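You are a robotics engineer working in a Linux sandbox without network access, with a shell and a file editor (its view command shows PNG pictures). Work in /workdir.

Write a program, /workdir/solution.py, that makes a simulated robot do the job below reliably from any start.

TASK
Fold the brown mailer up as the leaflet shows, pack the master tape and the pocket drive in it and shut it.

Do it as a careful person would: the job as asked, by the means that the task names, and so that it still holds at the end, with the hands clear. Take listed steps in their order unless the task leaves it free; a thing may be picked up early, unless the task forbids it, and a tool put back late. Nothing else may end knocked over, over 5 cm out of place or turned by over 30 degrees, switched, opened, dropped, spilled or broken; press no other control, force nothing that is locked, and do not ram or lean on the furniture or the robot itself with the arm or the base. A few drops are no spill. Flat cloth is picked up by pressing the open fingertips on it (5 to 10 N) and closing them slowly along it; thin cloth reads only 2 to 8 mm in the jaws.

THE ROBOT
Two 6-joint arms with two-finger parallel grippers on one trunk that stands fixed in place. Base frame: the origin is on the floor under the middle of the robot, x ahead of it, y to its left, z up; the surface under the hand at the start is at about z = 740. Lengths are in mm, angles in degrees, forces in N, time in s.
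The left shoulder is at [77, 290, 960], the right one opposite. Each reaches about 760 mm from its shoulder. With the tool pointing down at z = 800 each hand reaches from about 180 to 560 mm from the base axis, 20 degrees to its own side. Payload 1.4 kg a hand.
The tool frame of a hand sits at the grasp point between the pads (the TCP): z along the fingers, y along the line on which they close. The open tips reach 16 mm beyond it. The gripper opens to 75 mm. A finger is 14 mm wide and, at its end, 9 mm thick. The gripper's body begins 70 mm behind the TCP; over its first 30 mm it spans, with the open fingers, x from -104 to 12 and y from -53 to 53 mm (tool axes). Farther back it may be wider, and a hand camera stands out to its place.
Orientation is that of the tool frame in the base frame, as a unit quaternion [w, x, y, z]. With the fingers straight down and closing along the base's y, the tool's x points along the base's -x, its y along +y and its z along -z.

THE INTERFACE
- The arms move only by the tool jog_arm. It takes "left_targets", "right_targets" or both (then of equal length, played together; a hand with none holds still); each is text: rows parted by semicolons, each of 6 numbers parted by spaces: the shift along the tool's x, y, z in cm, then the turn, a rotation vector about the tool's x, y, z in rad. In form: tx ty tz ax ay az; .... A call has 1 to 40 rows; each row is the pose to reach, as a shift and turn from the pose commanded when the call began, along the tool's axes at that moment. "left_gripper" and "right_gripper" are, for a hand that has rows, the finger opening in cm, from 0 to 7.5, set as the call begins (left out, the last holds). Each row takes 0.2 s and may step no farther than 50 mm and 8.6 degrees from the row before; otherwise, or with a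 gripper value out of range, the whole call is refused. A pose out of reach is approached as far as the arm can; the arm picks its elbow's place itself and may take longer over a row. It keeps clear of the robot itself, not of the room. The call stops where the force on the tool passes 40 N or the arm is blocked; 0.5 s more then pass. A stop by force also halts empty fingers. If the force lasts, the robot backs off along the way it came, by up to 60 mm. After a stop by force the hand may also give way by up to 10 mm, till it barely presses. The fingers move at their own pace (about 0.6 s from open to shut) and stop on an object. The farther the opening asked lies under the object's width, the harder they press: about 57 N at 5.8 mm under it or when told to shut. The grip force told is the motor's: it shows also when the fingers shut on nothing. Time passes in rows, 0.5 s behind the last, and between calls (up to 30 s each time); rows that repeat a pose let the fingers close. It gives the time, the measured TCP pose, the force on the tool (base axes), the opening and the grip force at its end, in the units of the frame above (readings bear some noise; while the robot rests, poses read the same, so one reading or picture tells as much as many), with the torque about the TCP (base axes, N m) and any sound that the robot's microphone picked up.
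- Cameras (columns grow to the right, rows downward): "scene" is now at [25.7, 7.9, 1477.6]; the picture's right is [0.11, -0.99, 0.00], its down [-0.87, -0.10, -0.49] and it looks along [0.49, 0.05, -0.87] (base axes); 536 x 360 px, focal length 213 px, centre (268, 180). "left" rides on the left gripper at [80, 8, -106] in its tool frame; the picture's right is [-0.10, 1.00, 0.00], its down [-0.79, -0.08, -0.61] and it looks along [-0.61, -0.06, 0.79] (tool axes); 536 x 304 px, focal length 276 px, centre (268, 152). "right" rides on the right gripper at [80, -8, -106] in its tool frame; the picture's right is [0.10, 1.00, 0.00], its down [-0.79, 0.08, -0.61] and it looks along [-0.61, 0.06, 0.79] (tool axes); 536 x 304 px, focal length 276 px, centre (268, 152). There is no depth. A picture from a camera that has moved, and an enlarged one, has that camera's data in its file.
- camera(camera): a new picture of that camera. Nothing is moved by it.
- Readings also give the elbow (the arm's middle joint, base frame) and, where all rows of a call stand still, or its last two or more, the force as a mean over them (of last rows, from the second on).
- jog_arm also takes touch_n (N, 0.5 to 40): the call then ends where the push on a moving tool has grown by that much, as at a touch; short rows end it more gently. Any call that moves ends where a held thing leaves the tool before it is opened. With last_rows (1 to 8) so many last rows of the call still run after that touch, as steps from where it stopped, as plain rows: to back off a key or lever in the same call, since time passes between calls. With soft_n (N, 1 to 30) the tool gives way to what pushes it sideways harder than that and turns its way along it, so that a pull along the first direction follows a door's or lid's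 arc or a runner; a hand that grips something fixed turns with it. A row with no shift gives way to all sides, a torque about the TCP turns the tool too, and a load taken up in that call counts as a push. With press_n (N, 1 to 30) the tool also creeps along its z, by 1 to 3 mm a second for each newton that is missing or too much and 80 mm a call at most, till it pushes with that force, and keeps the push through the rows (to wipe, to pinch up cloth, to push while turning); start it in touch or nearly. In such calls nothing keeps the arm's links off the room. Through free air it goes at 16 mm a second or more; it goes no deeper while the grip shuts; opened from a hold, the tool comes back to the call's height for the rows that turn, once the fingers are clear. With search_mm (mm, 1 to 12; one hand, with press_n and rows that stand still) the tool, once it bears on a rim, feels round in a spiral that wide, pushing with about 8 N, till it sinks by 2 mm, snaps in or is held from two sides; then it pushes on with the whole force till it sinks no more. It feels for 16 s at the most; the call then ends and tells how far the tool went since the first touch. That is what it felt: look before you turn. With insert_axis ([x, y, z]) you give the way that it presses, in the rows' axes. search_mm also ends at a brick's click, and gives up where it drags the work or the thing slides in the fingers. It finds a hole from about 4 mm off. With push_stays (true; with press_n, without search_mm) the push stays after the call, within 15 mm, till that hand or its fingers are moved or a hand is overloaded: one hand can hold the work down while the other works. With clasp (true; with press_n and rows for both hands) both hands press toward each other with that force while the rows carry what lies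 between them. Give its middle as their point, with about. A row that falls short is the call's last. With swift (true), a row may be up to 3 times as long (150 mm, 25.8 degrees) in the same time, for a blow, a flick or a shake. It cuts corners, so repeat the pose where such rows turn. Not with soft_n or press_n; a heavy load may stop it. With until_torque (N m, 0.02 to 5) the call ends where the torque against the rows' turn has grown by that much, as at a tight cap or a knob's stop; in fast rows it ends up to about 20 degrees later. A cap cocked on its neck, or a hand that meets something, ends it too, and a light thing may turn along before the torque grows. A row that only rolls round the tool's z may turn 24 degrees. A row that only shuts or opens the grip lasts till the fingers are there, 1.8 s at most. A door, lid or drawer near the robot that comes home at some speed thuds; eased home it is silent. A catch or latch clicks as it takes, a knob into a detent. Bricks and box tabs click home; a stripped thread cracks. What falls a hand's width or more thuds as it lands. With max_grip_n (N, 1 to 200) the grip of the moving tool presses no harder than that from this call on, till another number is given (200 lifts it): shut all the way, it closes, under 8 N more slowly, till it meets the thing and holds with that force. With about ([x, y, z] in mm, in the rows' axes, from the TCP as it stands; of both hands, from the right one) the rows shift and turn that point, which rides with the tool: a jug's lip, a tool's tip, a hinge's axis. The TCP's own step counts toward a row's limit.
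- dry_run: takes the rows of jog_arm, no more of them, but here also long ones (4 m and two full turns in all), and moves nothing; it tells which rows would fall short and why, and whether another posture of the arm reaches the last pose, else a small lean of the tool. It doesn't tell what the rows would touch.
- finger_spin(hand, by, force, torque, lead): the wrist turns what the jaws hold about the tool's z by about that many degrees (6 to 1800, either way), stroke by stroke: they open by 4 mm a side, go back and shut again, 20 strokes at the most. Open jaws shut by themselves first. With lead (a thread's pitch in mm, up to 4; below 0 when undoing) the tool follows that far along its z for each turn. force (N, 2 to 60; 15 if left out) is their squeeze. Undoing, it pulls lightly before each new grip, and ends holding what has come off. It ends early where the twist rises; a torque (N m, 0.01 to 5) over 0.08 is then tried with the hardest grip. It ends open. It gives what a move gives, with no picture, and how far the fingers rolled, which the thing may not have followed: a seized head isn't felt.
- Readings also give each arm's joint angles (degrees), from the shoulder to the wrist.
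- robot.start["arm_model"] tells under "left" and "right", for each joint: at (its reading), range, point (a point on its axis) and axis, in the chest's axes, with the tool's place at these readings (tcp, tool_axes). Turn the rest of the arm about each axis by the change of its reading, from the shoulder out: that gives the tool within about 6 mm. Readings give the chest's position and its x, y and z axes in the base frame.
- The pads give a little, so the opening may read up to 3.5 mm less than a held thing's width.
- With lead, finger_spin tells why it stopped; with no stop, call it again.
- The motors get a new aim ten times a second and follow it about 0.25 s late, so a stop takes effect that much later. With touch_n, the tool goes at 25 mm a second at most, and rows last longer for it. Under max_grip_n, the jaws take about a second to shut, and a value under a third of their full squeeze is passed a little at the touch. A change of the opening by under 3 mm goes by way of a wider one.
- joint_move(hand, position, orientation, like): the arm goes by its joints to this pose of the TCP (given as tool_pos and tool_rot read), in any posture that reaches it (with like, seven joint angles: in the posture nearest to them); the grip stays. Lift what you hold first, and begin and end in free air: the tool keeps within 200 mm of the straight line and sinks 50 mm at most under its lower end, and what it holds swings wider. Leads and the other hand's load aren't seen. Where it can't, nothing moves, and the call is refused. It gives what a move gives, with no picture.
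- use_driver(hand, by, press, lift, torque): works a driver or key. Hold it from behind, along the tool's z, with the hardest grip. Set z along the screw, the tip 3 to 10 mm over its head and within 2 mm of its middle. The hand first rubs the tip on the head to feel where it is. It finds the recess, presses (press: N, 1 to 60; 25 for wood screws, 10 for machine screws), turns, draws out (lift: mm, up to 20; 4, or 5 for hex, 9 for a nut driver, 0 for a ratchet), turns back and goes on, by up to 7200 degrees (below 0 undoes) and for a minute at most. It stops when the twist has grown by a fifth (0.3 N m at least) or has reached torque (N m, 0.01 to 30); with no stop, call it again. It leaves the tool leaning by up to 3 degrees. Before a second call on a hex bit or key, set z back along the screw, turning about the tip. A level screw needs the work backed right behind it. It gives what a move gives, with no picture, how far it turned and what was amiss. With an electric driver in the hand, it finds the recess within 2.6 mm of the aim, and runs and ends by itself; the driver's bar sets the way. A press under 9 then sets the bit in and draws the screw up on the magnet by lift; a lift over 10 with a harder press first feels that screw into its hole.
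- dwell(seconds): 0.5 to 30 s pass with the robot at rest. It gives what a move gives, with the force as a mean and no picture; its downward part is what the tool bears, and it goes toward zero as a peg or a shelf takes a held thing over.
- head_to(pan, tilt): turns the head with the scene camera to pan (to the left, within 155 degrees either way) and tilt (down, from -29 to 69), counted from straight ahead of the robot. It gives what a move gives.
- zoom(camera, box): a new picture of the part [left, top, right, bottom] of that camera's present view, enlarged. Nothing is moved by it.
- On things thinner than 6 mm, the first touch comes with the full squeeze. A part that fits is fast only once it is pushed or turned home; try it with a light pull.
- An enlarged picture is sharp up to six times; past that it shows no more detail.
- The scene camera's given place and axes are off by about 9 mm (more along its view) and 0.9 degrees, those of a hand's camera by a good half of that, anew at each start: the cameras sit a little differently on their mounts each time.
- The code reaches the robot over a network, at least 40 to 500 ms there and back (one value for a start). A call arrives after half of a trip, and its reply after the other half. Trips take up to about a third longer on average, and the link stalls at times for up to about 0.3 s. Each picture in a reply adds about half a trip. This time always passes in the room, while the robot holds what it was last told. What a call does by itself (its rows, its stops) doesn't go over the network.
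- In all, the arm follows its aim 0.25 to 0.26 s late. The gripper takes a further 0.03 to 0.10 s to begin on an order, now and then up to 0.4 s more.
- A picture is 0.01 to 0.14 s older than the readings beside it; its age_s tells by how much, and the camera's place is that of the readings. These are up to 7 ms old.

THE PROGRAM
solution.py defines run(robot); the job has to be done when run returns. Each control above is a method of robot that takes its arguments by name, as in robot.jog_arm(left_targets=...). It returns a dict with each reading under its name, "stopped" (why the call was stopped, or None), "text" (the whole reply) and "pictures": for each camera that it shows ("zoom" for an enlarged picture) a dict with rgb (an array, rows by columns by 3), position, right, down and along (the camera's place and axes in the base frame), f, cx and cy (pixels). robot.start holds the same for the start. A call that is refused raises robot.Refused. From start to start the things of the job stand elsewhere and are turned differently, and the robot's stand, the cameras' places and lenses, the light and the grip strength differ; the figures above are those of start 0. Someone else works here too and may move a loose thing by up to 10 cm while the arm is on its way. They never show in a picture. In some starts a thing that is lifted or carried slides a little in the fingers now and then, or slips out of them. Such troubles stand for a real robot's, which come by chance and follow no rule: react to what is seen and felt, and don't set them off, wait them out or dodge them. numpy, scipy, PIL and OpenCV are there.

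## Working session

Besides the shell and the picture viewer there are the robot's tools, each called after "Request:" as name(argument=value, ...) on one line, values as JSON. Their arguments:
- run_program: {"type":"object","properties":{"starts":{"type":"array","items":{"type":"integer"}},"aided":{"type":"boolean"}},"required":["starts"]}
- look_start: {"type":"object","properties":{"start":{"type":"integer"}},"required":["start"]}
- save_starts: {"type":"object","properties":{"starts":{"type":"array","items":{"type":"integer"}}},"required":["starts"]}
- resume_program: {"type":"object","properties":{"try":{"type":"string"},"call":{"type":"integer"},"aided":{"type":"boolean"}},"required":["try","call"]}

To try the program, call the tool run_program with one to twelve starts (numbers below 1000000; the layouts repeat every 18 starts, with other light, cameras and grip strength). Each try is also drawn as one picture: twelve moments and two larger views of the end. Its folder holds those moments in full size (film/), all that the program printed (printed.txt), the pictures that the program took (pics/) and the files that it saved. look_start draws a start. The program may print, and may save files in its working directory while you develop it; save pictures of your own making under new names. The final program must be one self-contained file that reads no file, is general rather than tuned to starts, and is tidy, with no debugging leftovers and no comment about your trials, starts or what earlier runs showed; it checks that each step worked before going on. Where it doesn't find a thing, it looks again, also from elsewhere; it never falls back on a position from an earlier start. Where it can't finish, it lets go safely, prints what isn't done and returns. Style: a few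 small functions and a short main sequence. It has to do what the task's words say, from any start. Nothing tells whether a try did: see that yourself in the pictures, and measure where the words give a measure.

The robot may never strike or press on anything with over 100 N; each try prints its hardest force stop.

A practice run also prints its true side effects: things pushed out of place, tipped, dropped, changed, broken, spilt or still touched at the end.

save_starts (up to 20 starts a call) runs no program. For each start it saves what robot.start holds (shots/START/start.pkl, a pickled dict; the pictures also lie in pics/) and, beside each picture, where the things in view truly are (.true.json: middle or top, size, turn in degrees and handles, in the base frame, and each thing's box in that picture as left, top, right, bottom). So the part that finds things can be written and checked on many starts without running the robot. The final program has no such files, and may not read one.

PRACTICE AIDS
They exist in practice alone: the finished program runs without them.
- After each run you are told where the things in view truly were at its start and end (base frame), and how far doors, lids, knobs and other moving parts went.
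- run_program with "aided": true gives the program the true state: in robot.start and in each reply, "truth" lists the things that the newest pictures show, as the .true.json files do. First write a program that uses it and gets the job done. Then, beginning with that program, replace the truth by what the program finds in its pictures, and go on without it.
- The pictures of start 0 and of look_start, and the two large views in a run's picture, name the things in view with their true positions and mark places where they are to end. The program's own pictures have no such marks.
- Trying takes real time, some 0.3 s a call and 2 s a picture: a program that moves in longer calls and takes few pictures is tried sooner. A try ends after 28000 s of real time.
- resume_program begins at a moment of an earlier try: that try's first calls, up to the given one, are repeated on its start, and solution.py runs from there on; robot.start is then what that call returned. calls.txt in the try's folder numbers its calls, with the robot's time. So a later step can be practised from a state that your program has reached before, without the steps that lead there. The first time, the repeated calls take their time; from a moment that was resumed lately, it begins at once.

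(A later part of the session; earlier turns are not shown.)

```bash
cd /workdir; cat src/o_place.py src/c_see.py src/x_dev.py
```

```text
MIDDLE = vec(0, 45, 0)  # the flat blank lies within 230 mm of this point
SLIDING = .42  # friction of card on the table
WORKING_ROOM = {1: (355, 205, 0), 0: (0, 0, 0), -1: (-295, 125, 0)}  # how far a hand that works from the side stands out


def placed(job, point, where, yaw):
    """The mailer's frame with this point of it at this place."""
    R = turn(Z, yaw)
    return Frame(vec(*where, job.box.p[2]) - R @ (point * vec(1, 1, 0)), R)


def best_place(job, point, where, yaws, landings, outline=corners({}), ahead=slice(-90, 91, 5)):
    """The mailer's frame with a point of it near a place: its outline clear of other things at each yaw,
    and at the last with room on the table to land a finger at some spots."""
    places = np.insert(np.mgrid[ahead, -90:91:5].reshape(2, -1).T + where, 2, 0, axis=1)[:, None]
    clear = job.table.clear(places + np.concatenate([(outline - point) @ turn(Z, yaw).T for yaw in yaws]))
    inside = job.table.inside(places + (np.array(landings) - point) @ turn(Z, yaws[-1]).T)
    lack = np.maximum(15 - clear.min(axis=1), 0) + np.maximum(22 - inside.min(axis=1), 0)
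    return placed(job, point, places[np.argmin(np.linalg.norm(places[:, 0, :2] - where, axis=1) + 5 * lack), 0, :2], yaws[-1])


def blank_place(job):
    """Where the front wall's edge is handy for the right hand and the lid's wing for the left, and neither is too near the trunk."""
    places = [best_place(job, MIDDLE, (400, 40), [yaw], [(26, -124, 0), (-92, 211, 0)]) for yaw in (-47, -41, -35)]
    return next((place for place in places if place.p[0] > 340), places[-1])


def tray_place(job, side=0, flap=0, spot=(0, 0, 0)):
    """Where the mailer stands once its walls are up: with room for a hand on one side and,
    if need be, with table beyond a side flap's end or at a spot."""
    outline = np.vstack([corners({'front wall': 90, 'back wall': 66}), np.linspace(0, WORKING_ROOM[side], 16)])
    places = [best_place(job, np.zeros(3), (386, 25), [yaw], [(flap * 224, -27, 0), spot], outline, slice(-5, 31, 5))
              for yaw in (-90, 14 * flap - 90)]
    return places[int(places[0].p[0] > 405)]


def lies_at(job, goal, point=(0, 0, 0), turned=4):
    return np.linalg.norm(job.box(point) - goal(point)) < 11.5 and abs(wrap(job.box.yaw - goal.yaw)) < turned


def slide(job, sides, goal, force, extra=1.):
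    """Takes the mailer to the goal with hands that press on it or grip it."""
    grasps, start, twist = {side: job.now(side) for side in sides}, job.box, wrap(goal.yaw - job.box.yaw)
    pivot = np.mean([grasp.p for grasp in grasps.values()], axis=0)
    poses = [placed(job, pivot, (start(pivot) + share * (goal(pivot) - start(pivot)))[:2], start.yaw + share * twist)
             for share in np.linspace(0, extra, 9)]
    ways = {}
    for side, grasp in grasps.items():
        path = [pose @ grasp for pose in poses]
        heading = np.gradient([step.p for step in path], axis=0)
        heading /= np.linalg.norm(heading, axis=1)[:, None] + .3
        ways[side] = [(path[0], -force * Z)] + [(step, force * (SLIDING * h - Z)) for step, h in zip(path, heading)]
    job.hands.move(ways, speed=90)
    job.box = goal


def press_spots(start, goal):
    """For each hand, a spot well inside the blank, far out on its own side and clear of the trunk, and how the hand stands there."""
    inside = cv2.erode(np.uint8(LABELS >= 0), np.ones((57, 57)))[::20, ::20]
    spots, pose = np.insert(np.argwhere(inside)[:, ::-1] * 10. - GRID, 2, 0, axis=1), start.toward(goal, .5)
    ahead, left, _ = (pose(spots) - (370, pose(MIDDLE)[1], 0)).T
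    cost = .8 * np.maximum(np.abs(ahead) - 15, 0) + 3 * np.maximum(305 - np.minimum(start(spots), goal(spots))[:, 0], 0)
    return {side: (spots[np.argmin(np.abs(left + side * 125) + cost)], turn(Z, -90 - pose.yaw) @ hand(side, out=28, roll=72))
            for side in NAME}


def drag(job):
    """Presses the fingertips of both hands on the flat blank, and slides and turns it toward its place."""
    goal = blank_place(job)
    twist = wrap(goal.yaw - job.box.yaw)
    if abs(twist) > 48:
        goal = best_place(job, MIDDLE, (400, 40), job.box.yaw + np.sign(twist) * np.arange(0, 45, 11), [MIDDLE])
    spots = press_spots(job.box, goal).items()
    job.both({side: [at(spot + 80 * Z, R), at(spot + 35 * Z, R)] for side, (spot, R) in spots}, speed=220, grip=0)
    job.both({side: [at(spot + 2 * Z, R)] for side, (spot, R) in spots}, speed=50)
    slide(job, NAME, goal, 6, 1.1)
    report(job, 'dragged', '', 1, -1)


def place_blank(job):
    attempt(job, 'turn the flat mailer', drag, lambda: lies_at(job, blank_place(job), MIDDLE, 6), tries=9)


def place_tray(job, side=0, flap=0, spot=(0, 0, 0)):
    """Moves the mailer by its front wall."""
    def carry(job):
        grip_front(job, -1, 28, 9, 0)
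        grasp = job.now(-1)
        slide(job, [-1], goal, 0)
        report(job, 'slid', '', -1)
        job.go(-1, at(grasp.p + (grasp.p - job.now(-1).p) * (1, 1, 0), grasp.R))  # friction in the joints leaves the hand short
        report(job, 'carried', '', -1)
    goal = tray_place(job, side, flap, spot)
    attempt(job, 'set the mailer straight', carry, lambda: lies_at(job, goal) and job.angle['front wall'] > 78,
            {'back wall': (56, 100)})


class Picture:
    """A camera's picture and the camera's place as it is told."""

    def __init__(self, data):
        self.rgb = np.float32(data['rgb'])
        axes = np.array([data['right'], data['down'], data['along']], float).T
        self.camera = Frame(data['position'], Rotation.from_matrix(axes).as_matrix())
        self.f, self.centre = data['f'], vec(data['cx'], data['cy']) - .5
        self.free = np.ones(self.rgb.shape[:2], np.float32)  # 0 where the robot is in the way
        self.slopes = {}
        self.brown = np.log((self.rgb[..., 0] + 10) / (self.rgb[..., 2] + 10))  # low on the table, highest on upright card
        self.light = np.log(self.rgb.mean(axis=2) + 10)

    def project(self, points):
        """The pixels of points that are given in the camera's frame."""
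        return self.centre + self.f * points[..., :2] / np.maximum(points[..., 2:], 10)

    def seen(self, frames):
        return [self.camera.inverse() @ frame for frame in frames]

    def block(self, hulls):
        """Marks what lies behind these parts of the robot as hidden."""
        for points in map(self.camera.inverse(), hulls):
            if points[:, 2].min() > 15:
                cv2.fillConvexPoly(self.free, cv2.convexHull(np.int32(self.project(points))), 0)

    def on_plane(self, pixels, height):
        """Where the rays through these pixels meet a level plane."""
        rays = np.insert((pixels - self.centre) / self.f, 2, 1, axis=-1) @ self.camera.R.T
        return self.camera.p + rays * (height - self.camera.p[2]) / rays[..., 2:]

    def contrast(self, pixels, normals, blur):
        """How strongly the card's brown, or else its brightness, falls off at the pixels, along the normals."""
        if blur not in self.slopes:
            smooth = cv2.GaussianBlur(np.dstack([self.brown, .3 * self.light]), (0, 0), blur)
            self.slopes[blur] = [cv2.Sobel(smooth, -1, *order) * self.free[..., None] * blur / 3.2 for order in ((1, 0), (0, 1))]
        dx, dy = (sample(slope, pixels) for slope in self.slopes[blur])
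        across, along = -dx * normals[..., :1] - dy * normals[..., 1:], dx * normals[..., 1:] - dy * normals[..., :1]
        return np.tanh(np.maximum(across - .7 * np.abs(along), 0).max(axis=-1) / .25)


def sample(image, pixels):
    flat = np.float32(pixels).reshape(len(pixels), -1, 2)
    return cv2.remap(image, flat, None, cv2.INTER_LINEAR).reshape(pixels.shape[:-1] + image.shape[2:])


def nudge(values):
    """The frame for a shift in mm and a turn in degrees."""
    return Frame(values[:3], turn(np.radians(values[3:6])))


class Edges:
    """The points on the mailer's edges that a camera should see. The frames take the panels into the camera's frame."""

    def __init__(self, picture, frames):
        self.picture = picture
        eyes = np.array([frame.inverse().p for frame in frames])[EDGE_PANEL] - EDGE_POINT
        face, rim = 1.5 * np.sign(eyes[:, 2:]) * Z, CUT & ((eyes * EDGE_NORMAL).sum(axis=1) > 0)
        self.panel, self.point = EDGE_PANEL, EDGE_POINT + np.where(rim[:, None], -face, face)
        points = self.place(frames)
        pixels = picture.project(points)
        along, out = (picture.project(self.place(frames, step)) - pixels for step in (np.cross(EDGE_NORMAL, Z), EDGE_NORMAL))
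        self.normal = along[:, ::-1] * (1, -1) / (np.linalg.norm(along, axis=1)[:, None] + 1e-9)
        self.normal *= np.sign((self.normal * out).sum(axis=1))[:, None]
        axes = np.array([picture.camera.R @ frame.R[:, 2] for frame in frames])
        own, other = axes[EDGE_PANEL], axes[EDGE_BEYOND]
        outline = (other * (points @ picture.camera.R.T)).sum(axis=1) * face[:, 2] > 0
        crease = ((own * other).sum(axis=1) < .8) & (outline | (np.abs(own[:, 2]) < np.abs(other[:, 2]) - .3))
        self.keep((CUT | crease) & (points[:, 2] > 40) & (sample(picture.free, pixels) > .5) & ~hidden(points, np.zeros(3), frames)
                  & (np.linalg.norm(along, axis=1) * points[:, 2] > .35 * picture.f))

    def keep(self, chosen):
        self.panel, self.point, self.normal = self.panel[chosen], self.point[chosen], self.normal[chosen]

    def place(self, frames, step=0):
        R, p = np.array([f.R for f in frames]), np.array([f.p for f in frames])
        return np.einsum('nij,nj->ni', R[self.panel], self.point + step) + p[self.panel]

    def pixels(self, frames):
        return self.picture.project(self.place(frames))

    def score(self, frames, shifts, blur):
        """For each point and each shift of it in the picture, how well it lies on an edge."""
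        return self.picture.contrast(self.pixels(frames)[:, None] + shifts, self.normal[:, None], blur)

    def match(self, frames, reach):
        """Looks for the edges in the picture, across their run."""
        steps = np.linspace(-reach, reach, 49)
        score = self.score(frames, steps[:, None] * self.normal[:, None], max(.8, reach / 8))
        best = (score * (1 - .4 * (steps / reach) ** 2)).argmax(axis=1)
        self.found = self.pixels(frames) + steps[best, None] * self.normal
        self.weight = score[np.arange(len(best)), best] * (np.abs(steps[best]) < reach)

    def misses(self, frames):
        return ((self.pixels(frames) - self.found) * self.normal).sum(axis=1) * self.weight


def adjust(misses, values, spread, tolerance, trust=None):
    """Robust least squares, where each value is thought to lie within its spread of zero."""
    for _ in range(5):
        miss = misses(values)
        J = np.array([(misses(values + step) - miss) / .01 for step in np.eye(len(values)) * .01]).T
        weight = .3 / (1 + (miss / tolerance) ** 2) ** 2 / (trust or tolerance) ** 2
        values = values - np.linalg.solve(J.T * weight @ J + np.diag(spread ** -2.), J.T * weight @ miss + values / spread ** 2)
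    return values


def fit(picture, frames_for, values, spread, reaches):
    """Changes the values till the model lies on the picture's edges. Gives them, and the edges."""
    for reach in reaches:
        edges = Edges(picture, frames_for(values))
        if len(edges.panel) < 20:
            raise Failed('the mailer is out of sight')
        edges.match(frames_for(values), reach)
        values = adjust(lambda v: edges.misses(frames_for(v)), values, spread, reach / 3)
    return values, edges


def aim_camera(picture, frames, reach=44):
    """The turn of the camera, in degrees, that roughly lays the model on the picture."""
    shifts = np.mgrid[-reach:reach + 1:2, -reach:reach + 1:2].reshape(2, -1).T
    best = (-1, None)
    for roll in range(-6, 7, 2):
        rolled = [Frame(R=turn(Z, roll)) @ frame for frame in frames]
        score = Edges(picture, rolled).score(rolled, shifts, 3).sum(axis=0)
        u, v = np.degrees(shifts[score.argmax()] / picture.f) * .85
        best = max(best, (score.max(), (-v, u, roll)))
    return best[1]


def find_blank(picture, table):
    """The frame of the flat blank, from a search of the whole table."""
    grid = np.mgrid[50:800:4, -450:550:4].transpose(1, 2, 0)
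    pixels = picture.project(picture.camera.inverse()(np.insert(grid, 2, table + 3, axis=2)))
    smooth = cv2.GaussianBlur(sample(picture.brown, pixels), (0, 0), 1.2)
    free = cv2.erode(sample(picture.free, pixels), np.ones((5, 5)))
    slope = np.array([cv2.Sobel(smooth, -1, *order) * free for order in ((0, 1), (1, 0))])
    slope /= np.linalg.norm(slope, axis=0) + .2
    best = (-np.inf,)
    for yaw in range(0, 360, 3):
        kernel = np.zeros((2, 141, 141), np.float32)
        rows, columns, _ = np.int32(EDGE_POINT[CUT] @ turn(Z, yaw).T / 4 + 70.5).T
        for axis in (0, 1):
            np.add.at(kernel[axis], (rows, columns), -EDGE_NORMAL[CUT] @ turn(Z, yaw)[axis])
        score = sum(cv2.filter2D(slope[axis], -1, kernel[axis], borderType=cv2.BORDER_CONSTANT) for axis in (0, 1))
        best = max(best, (score.max(), *grid.reshape(-1, 2)[score.argmax()], yaw))
    return Frame((*best[1:3], table), turn(Z, best[3]))


def find_fingertips(pictures, guesses):
    """The pixels of the fingertips: the top of what is dark in all the pictures, near each guess."""
    bright = np.max([p.rgb.sum(axis=2) / np.median(p.rgb.sum(axis=2)) for p in pictures], axis=0)
    tips = []
    for u, v in np.int32(guesses) - 28:
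        window = cv2.resize(bright[v:v + 56, u:u + 56], None, fx=4, fy=4)
        rows, columns = np.nonzero(window < np.percentile(window, (3, 70)).mean())
        tips.append((u + (columns[rows <= rows.min() + 6].mean() + .5) / 4 - .5, v + rows.min() / 4 - .5))
    return np.array(tips)


# ---- development helpers (truth based)
import pickle
np.set_printoptions(precision=1, suppress=True, linewidth=200)
TRUTH, MARGIN, MARKS, CALLS = {}, {}, {}, [0]
def SIM(r): return type(r).__name__ == 'Sim'
import builtins
def print(*a): builtins.print(*a, file=LOG or None, flush=True)
LOG = None
VAR = 0
def say(*a): print(*a)
def ini(n): return ''.join(w[0] for w in n.split())
_note = Hands.note
def _dev_note(self, reply):
    CALLS[0] += 1
    for t in TRUTH.values(): t['old'] = 1
    for t in reply.get('truth') or []:
        TRUTH[t['name'].replace('brown mailer ', '')] = dict(t)
    self.last = reply if 'time_s' in reply else getattr(self, 'last', {})
    if reply.get('stopped'): print('STOPPED', reply['stopped'])
    if LOG and not reply.get('pictures'): open('replies.txt', 'a').write('#%d sent %s\n%s\n' % (CALLS[0], [a.sent(-TIP * Z).round() for a in self.arm.values()], reply['text']))
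    for line in reply['text'].split('\n'):
        if not line.startswith(('time_s', 'left_', 'right_', 'chest', 'head pan', 'stops so', 'stopped', 'picture', 'left joints allow', 'right joints allow')) and line.strip() and not reply.get('pictures'): print('  TEXT#%d' % CALLS[0], line[:330])
    return _note(self, reply)
Hands.note = _dev_note
def _dev_check(self, arm, q, miss):
    m = np.degrees(np.minimum(q - arm.limits[0], arm.limits[1] - q))
    if miss > 1 and miss >= MARGIN.get(arm.name, (0,))[0]: MARGIN[arm.name] = (round(miss), np.degrees(q).round().astype(int).tolist())
    if miss > 25: raise Failed('a pose is out of reach of the %s hand' % arm.name)
Hands.check = _dev_check
_loaded = Arm.loaded
def _dev_loaded(self, pose, push, q):
    out = _loaded(self, pose, push, q); t = np.degrees(self.forward(out[1])[1][:3].T @ push / 1000 / STIFFNESS)
    if np.abs(t).max() > 13.5: MARGIN['trail ' + self.name] = max(MARGIN.get('trail ' + self.name, 0), round(float(np.abs(t).max()), 1))
    return out
Arm.loaded = _dev_loaded
def tru(k):
    for n, t in TRUTH.items():
        if ini(n) == k and 'now' in t: return ('%.1f%s' if k.endswith('wt') else '%.0f%s') % (t['now'], '?' if 'old' in t else '')
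    return '-'
def report(job, tag, names='', *sides):
    m = TRUTH.get('brown mailer'); r = job.robot
    s = '%-9s #%d t=%.0f ' % (tag, CALLS[0], job.hands.last.get('time_s', 0))
    if m: s += 'box %s %.0f/%s%s ' % (np.round(m['centre']).astype(int), m['yaw'], m['tilt'], '?' if 'old' in m else '')
    s += ' '.join('%s=%s' % (k, tru(k)) for k in names.split())
    for side in sides:
        a = job.hands.arm[side]; s += ' %s %s F %s op %.1f' % (a.name[0].upper(), job.now(side).p, job.box.R.T @ a.force(), a.opening)
        if tag.startswith(('rock', 'stroke')): s += ' g %s lean %.1f' % (job.hands.last.get(a.name + '_grasp_force'), np.degrees(np.arcsin(job.now(side).R[2, 1])))
    if MARGIN: s += ' LIMIT %s' % MARGIN; MARGIN.clear()
    if SIM(r):
        if getattr(r, 'guard', (99,))[0] < 25: s += ' GUARD %.0f %s' % r.guard
        r.guard = (99, '')
        if r.hits: s += ' HITS ' + ', '.join('%s|%s %.0f' % (*k, v) for k, v in r.hits.items()); r.hits = {}
        if getattr(r, 'near', 0): s += ' NEAR ' + ' '.join('%s|%s' % k + ('' if k[0][2:] == 'f' else ':%.0f' % v) for k, v in sorted(r.near.items())); r.near = {}
        if getattr(r, 'showc', 0): s += ' C ' + ', '.join('%s|%s %.1f' % (*k, v) for k, v in r.contacts().items())
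        if getattr(r, 'auto', 0): r.snap(tag)
    if not (SIM(r) and getattr(r, 'quiet', 0)): print(s)
def looked(job, picture=None):
    m = TRUTH.get('brown mailer')
    s = 'look      #%d fit %.2f box %s %.1f' % (CALLS[0], job.fit, job.box.p, job.box.yaw)
    if m and 'old' not in m: job.off = vec(*(job.box.p[:2] - m['centre'][:2]), job.box.p[2] - 740)
    if m: s += ' err %s %.1f tilt %s' % (job.box.p[:2] - m['centre'][:2], wrap(job.box.yaw - m['yaw']), m['tilt'])
    if not (SIM(job.robot) and getattr(job.robot, 'quiet', 0)): print(s, ' '.join('%s=%.0f(%s)' % (ini(n), a, tru(ini(n))) for n, a in job.angle.items() if abs(a) > 4))
    if picture is not None:
        frames = picture.seen(job.panels()); im = np.uint8(picture.rgb[..., ::-1] * (.8 + .2 * picture.free[..., None]))
        for u, v in Edges(picture, frames).pixels(frames): im[int(round(v)) % 360, int(round(u)) % 536] = (0, 255, 0)
        cv2.imwrite('look%03d.png' % CALLS[0], im)
        pickle.dump((picture.rgb.astype(np.uint8), picture.free.astype(np.uint8), picture.camera.p, picture.camera.R, picture.f, picture.centre, job.box.p, job.box.R, job.angle, {k: dict(v) for k, v in TRUTH.items()}), open('look%03d.pkl' % CALLS[0], 'wb'))
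_hinit = Hands.__init__
def _dev_init(self, robot):
    robot.start.setdefault('arm_model', MODEL)
    robot.start.setdefault('chest position', [0, 0, 960]); robot.start.setdefault('chest axes', np.eye(3))
    global LOG
    if not SIM(robot): LOG = open('log.txt', 'w')
    _hinit(self, robot); self.last = robot.start
Hands.__init__ = _dev_init
def shot(job, point=(0, 0, 30), rad=150):
    if not SIM(job.robot): job.scene_picture(job.box(vec(*point) + CUBE * (rad, rad, 0)))
def hshot(job, side):
    if not SIM(job.robot): keep(job, job.hand_picture(side), 'hand')
def _pack(v): return ('F', v.p.tolist(), v.R.tolist()) if isinstance(v, Frame) else ('A', v.tolist()) if isinstance(v, np.ndarray) else ('D', {k: _pack(x) for k, x in v.items()}) if isinstance(v, dict) else ('V', float(v) if isinstance(v, np.floating) else v)
def _unpack(v): return Frame(*v[1:]) if v[0] == 'F' else np.array(v[1]) if v[0] == 'A' else {k: _unpack(x) for k, x in v[1].items()} if v[0] == 'D' else v[1]
def state(job):
    return _pack(dict(calls=CALLS[0], job={k: v for k, v in vars(job).items() if k not in ('robot', 'hands', 'scene', 'views', 'gripping', 'table')},
                      scene=job.scene and dict(camera=job.scene.camera, f=job.scene.f, centre=job.scene.centre),
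                      arms={s: {k: getattr(a, k) for k in ('sent', 'aim', 'push', 'offset', 'shift', 'mount')} for s, a in job.hands.arm.items()}))
def mark(job, name):
    if SIM(job.robot): pickle.dump((job.robot.save(), state(job)), open(f'/workdir/loc/{name}.pkl', 'wb')); return
    MARKS[name] = state(job); pickle.dump(MARKS, open('marks.pkl', 'wb')); print('MARK', name, CALLS[0])
def resumed(robot, st):
    job = Job(robot); st = _unpack(st); vars(job).update(st['job']); CALLS[0] = st['calls']
    for s, d in st['arms'].items(): vars(job.hands.arm[s]).update(d)
    if st['scene']: job.scene = Picture.__new__(Picture); vars(job.scene).update(st['scene'])
    return job
def saw(job, picture, name, score, item):
    t = TRUTH.get(name); s = 'saw       #%d %s %.2f %s %.0f' % (CALLS[0], name, score, item.p, item.yaw)
    if t: s += ' err %s %.0f tilt %s%s' % (item.p[:2] - t['centre'][:2], wrap(2 * (item.yaw - t['yaw'])) / 2, t['tilt'], '?' if 'old' in t else '')
    print(s); keep(job, picture, 'item')
def keep(job, picture, tag):
    if not SIM(job.robot): pickle.dump((picture.rgb.astype(np.uint8), picture.free.astype(np.uint8), picture.camera.p, picture.camera.R, picture.f, picture.centre, job.box.p, job.box.R, job.angle, {k: dict(v) for k, v in TRUTH.items()}), open('%s%03d.pkl' % (tag, CALLS[0]), 'wb'))
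def start_up(robot):
    if STATE: return resumed(robot, STATE)
    if SIM(robot): return resume(robot, os.environ['M']) if 'M' in os.environ else fresh(robot)
    job = Job(robot)
    survey(job)
    look(job); keep(job, job.scene, 'scene')
    pickle.dump(vars(job.table), open('table.pkl', 'wb'))
    return job
def run(robot):
    job = None
    try: job = start_up(robot); main(job); print('DONE')
    except (Failed, robot.Refused) as e:
        print('GAVE UP', type(e).__name__, e)
        if job: withdraw(job)
```

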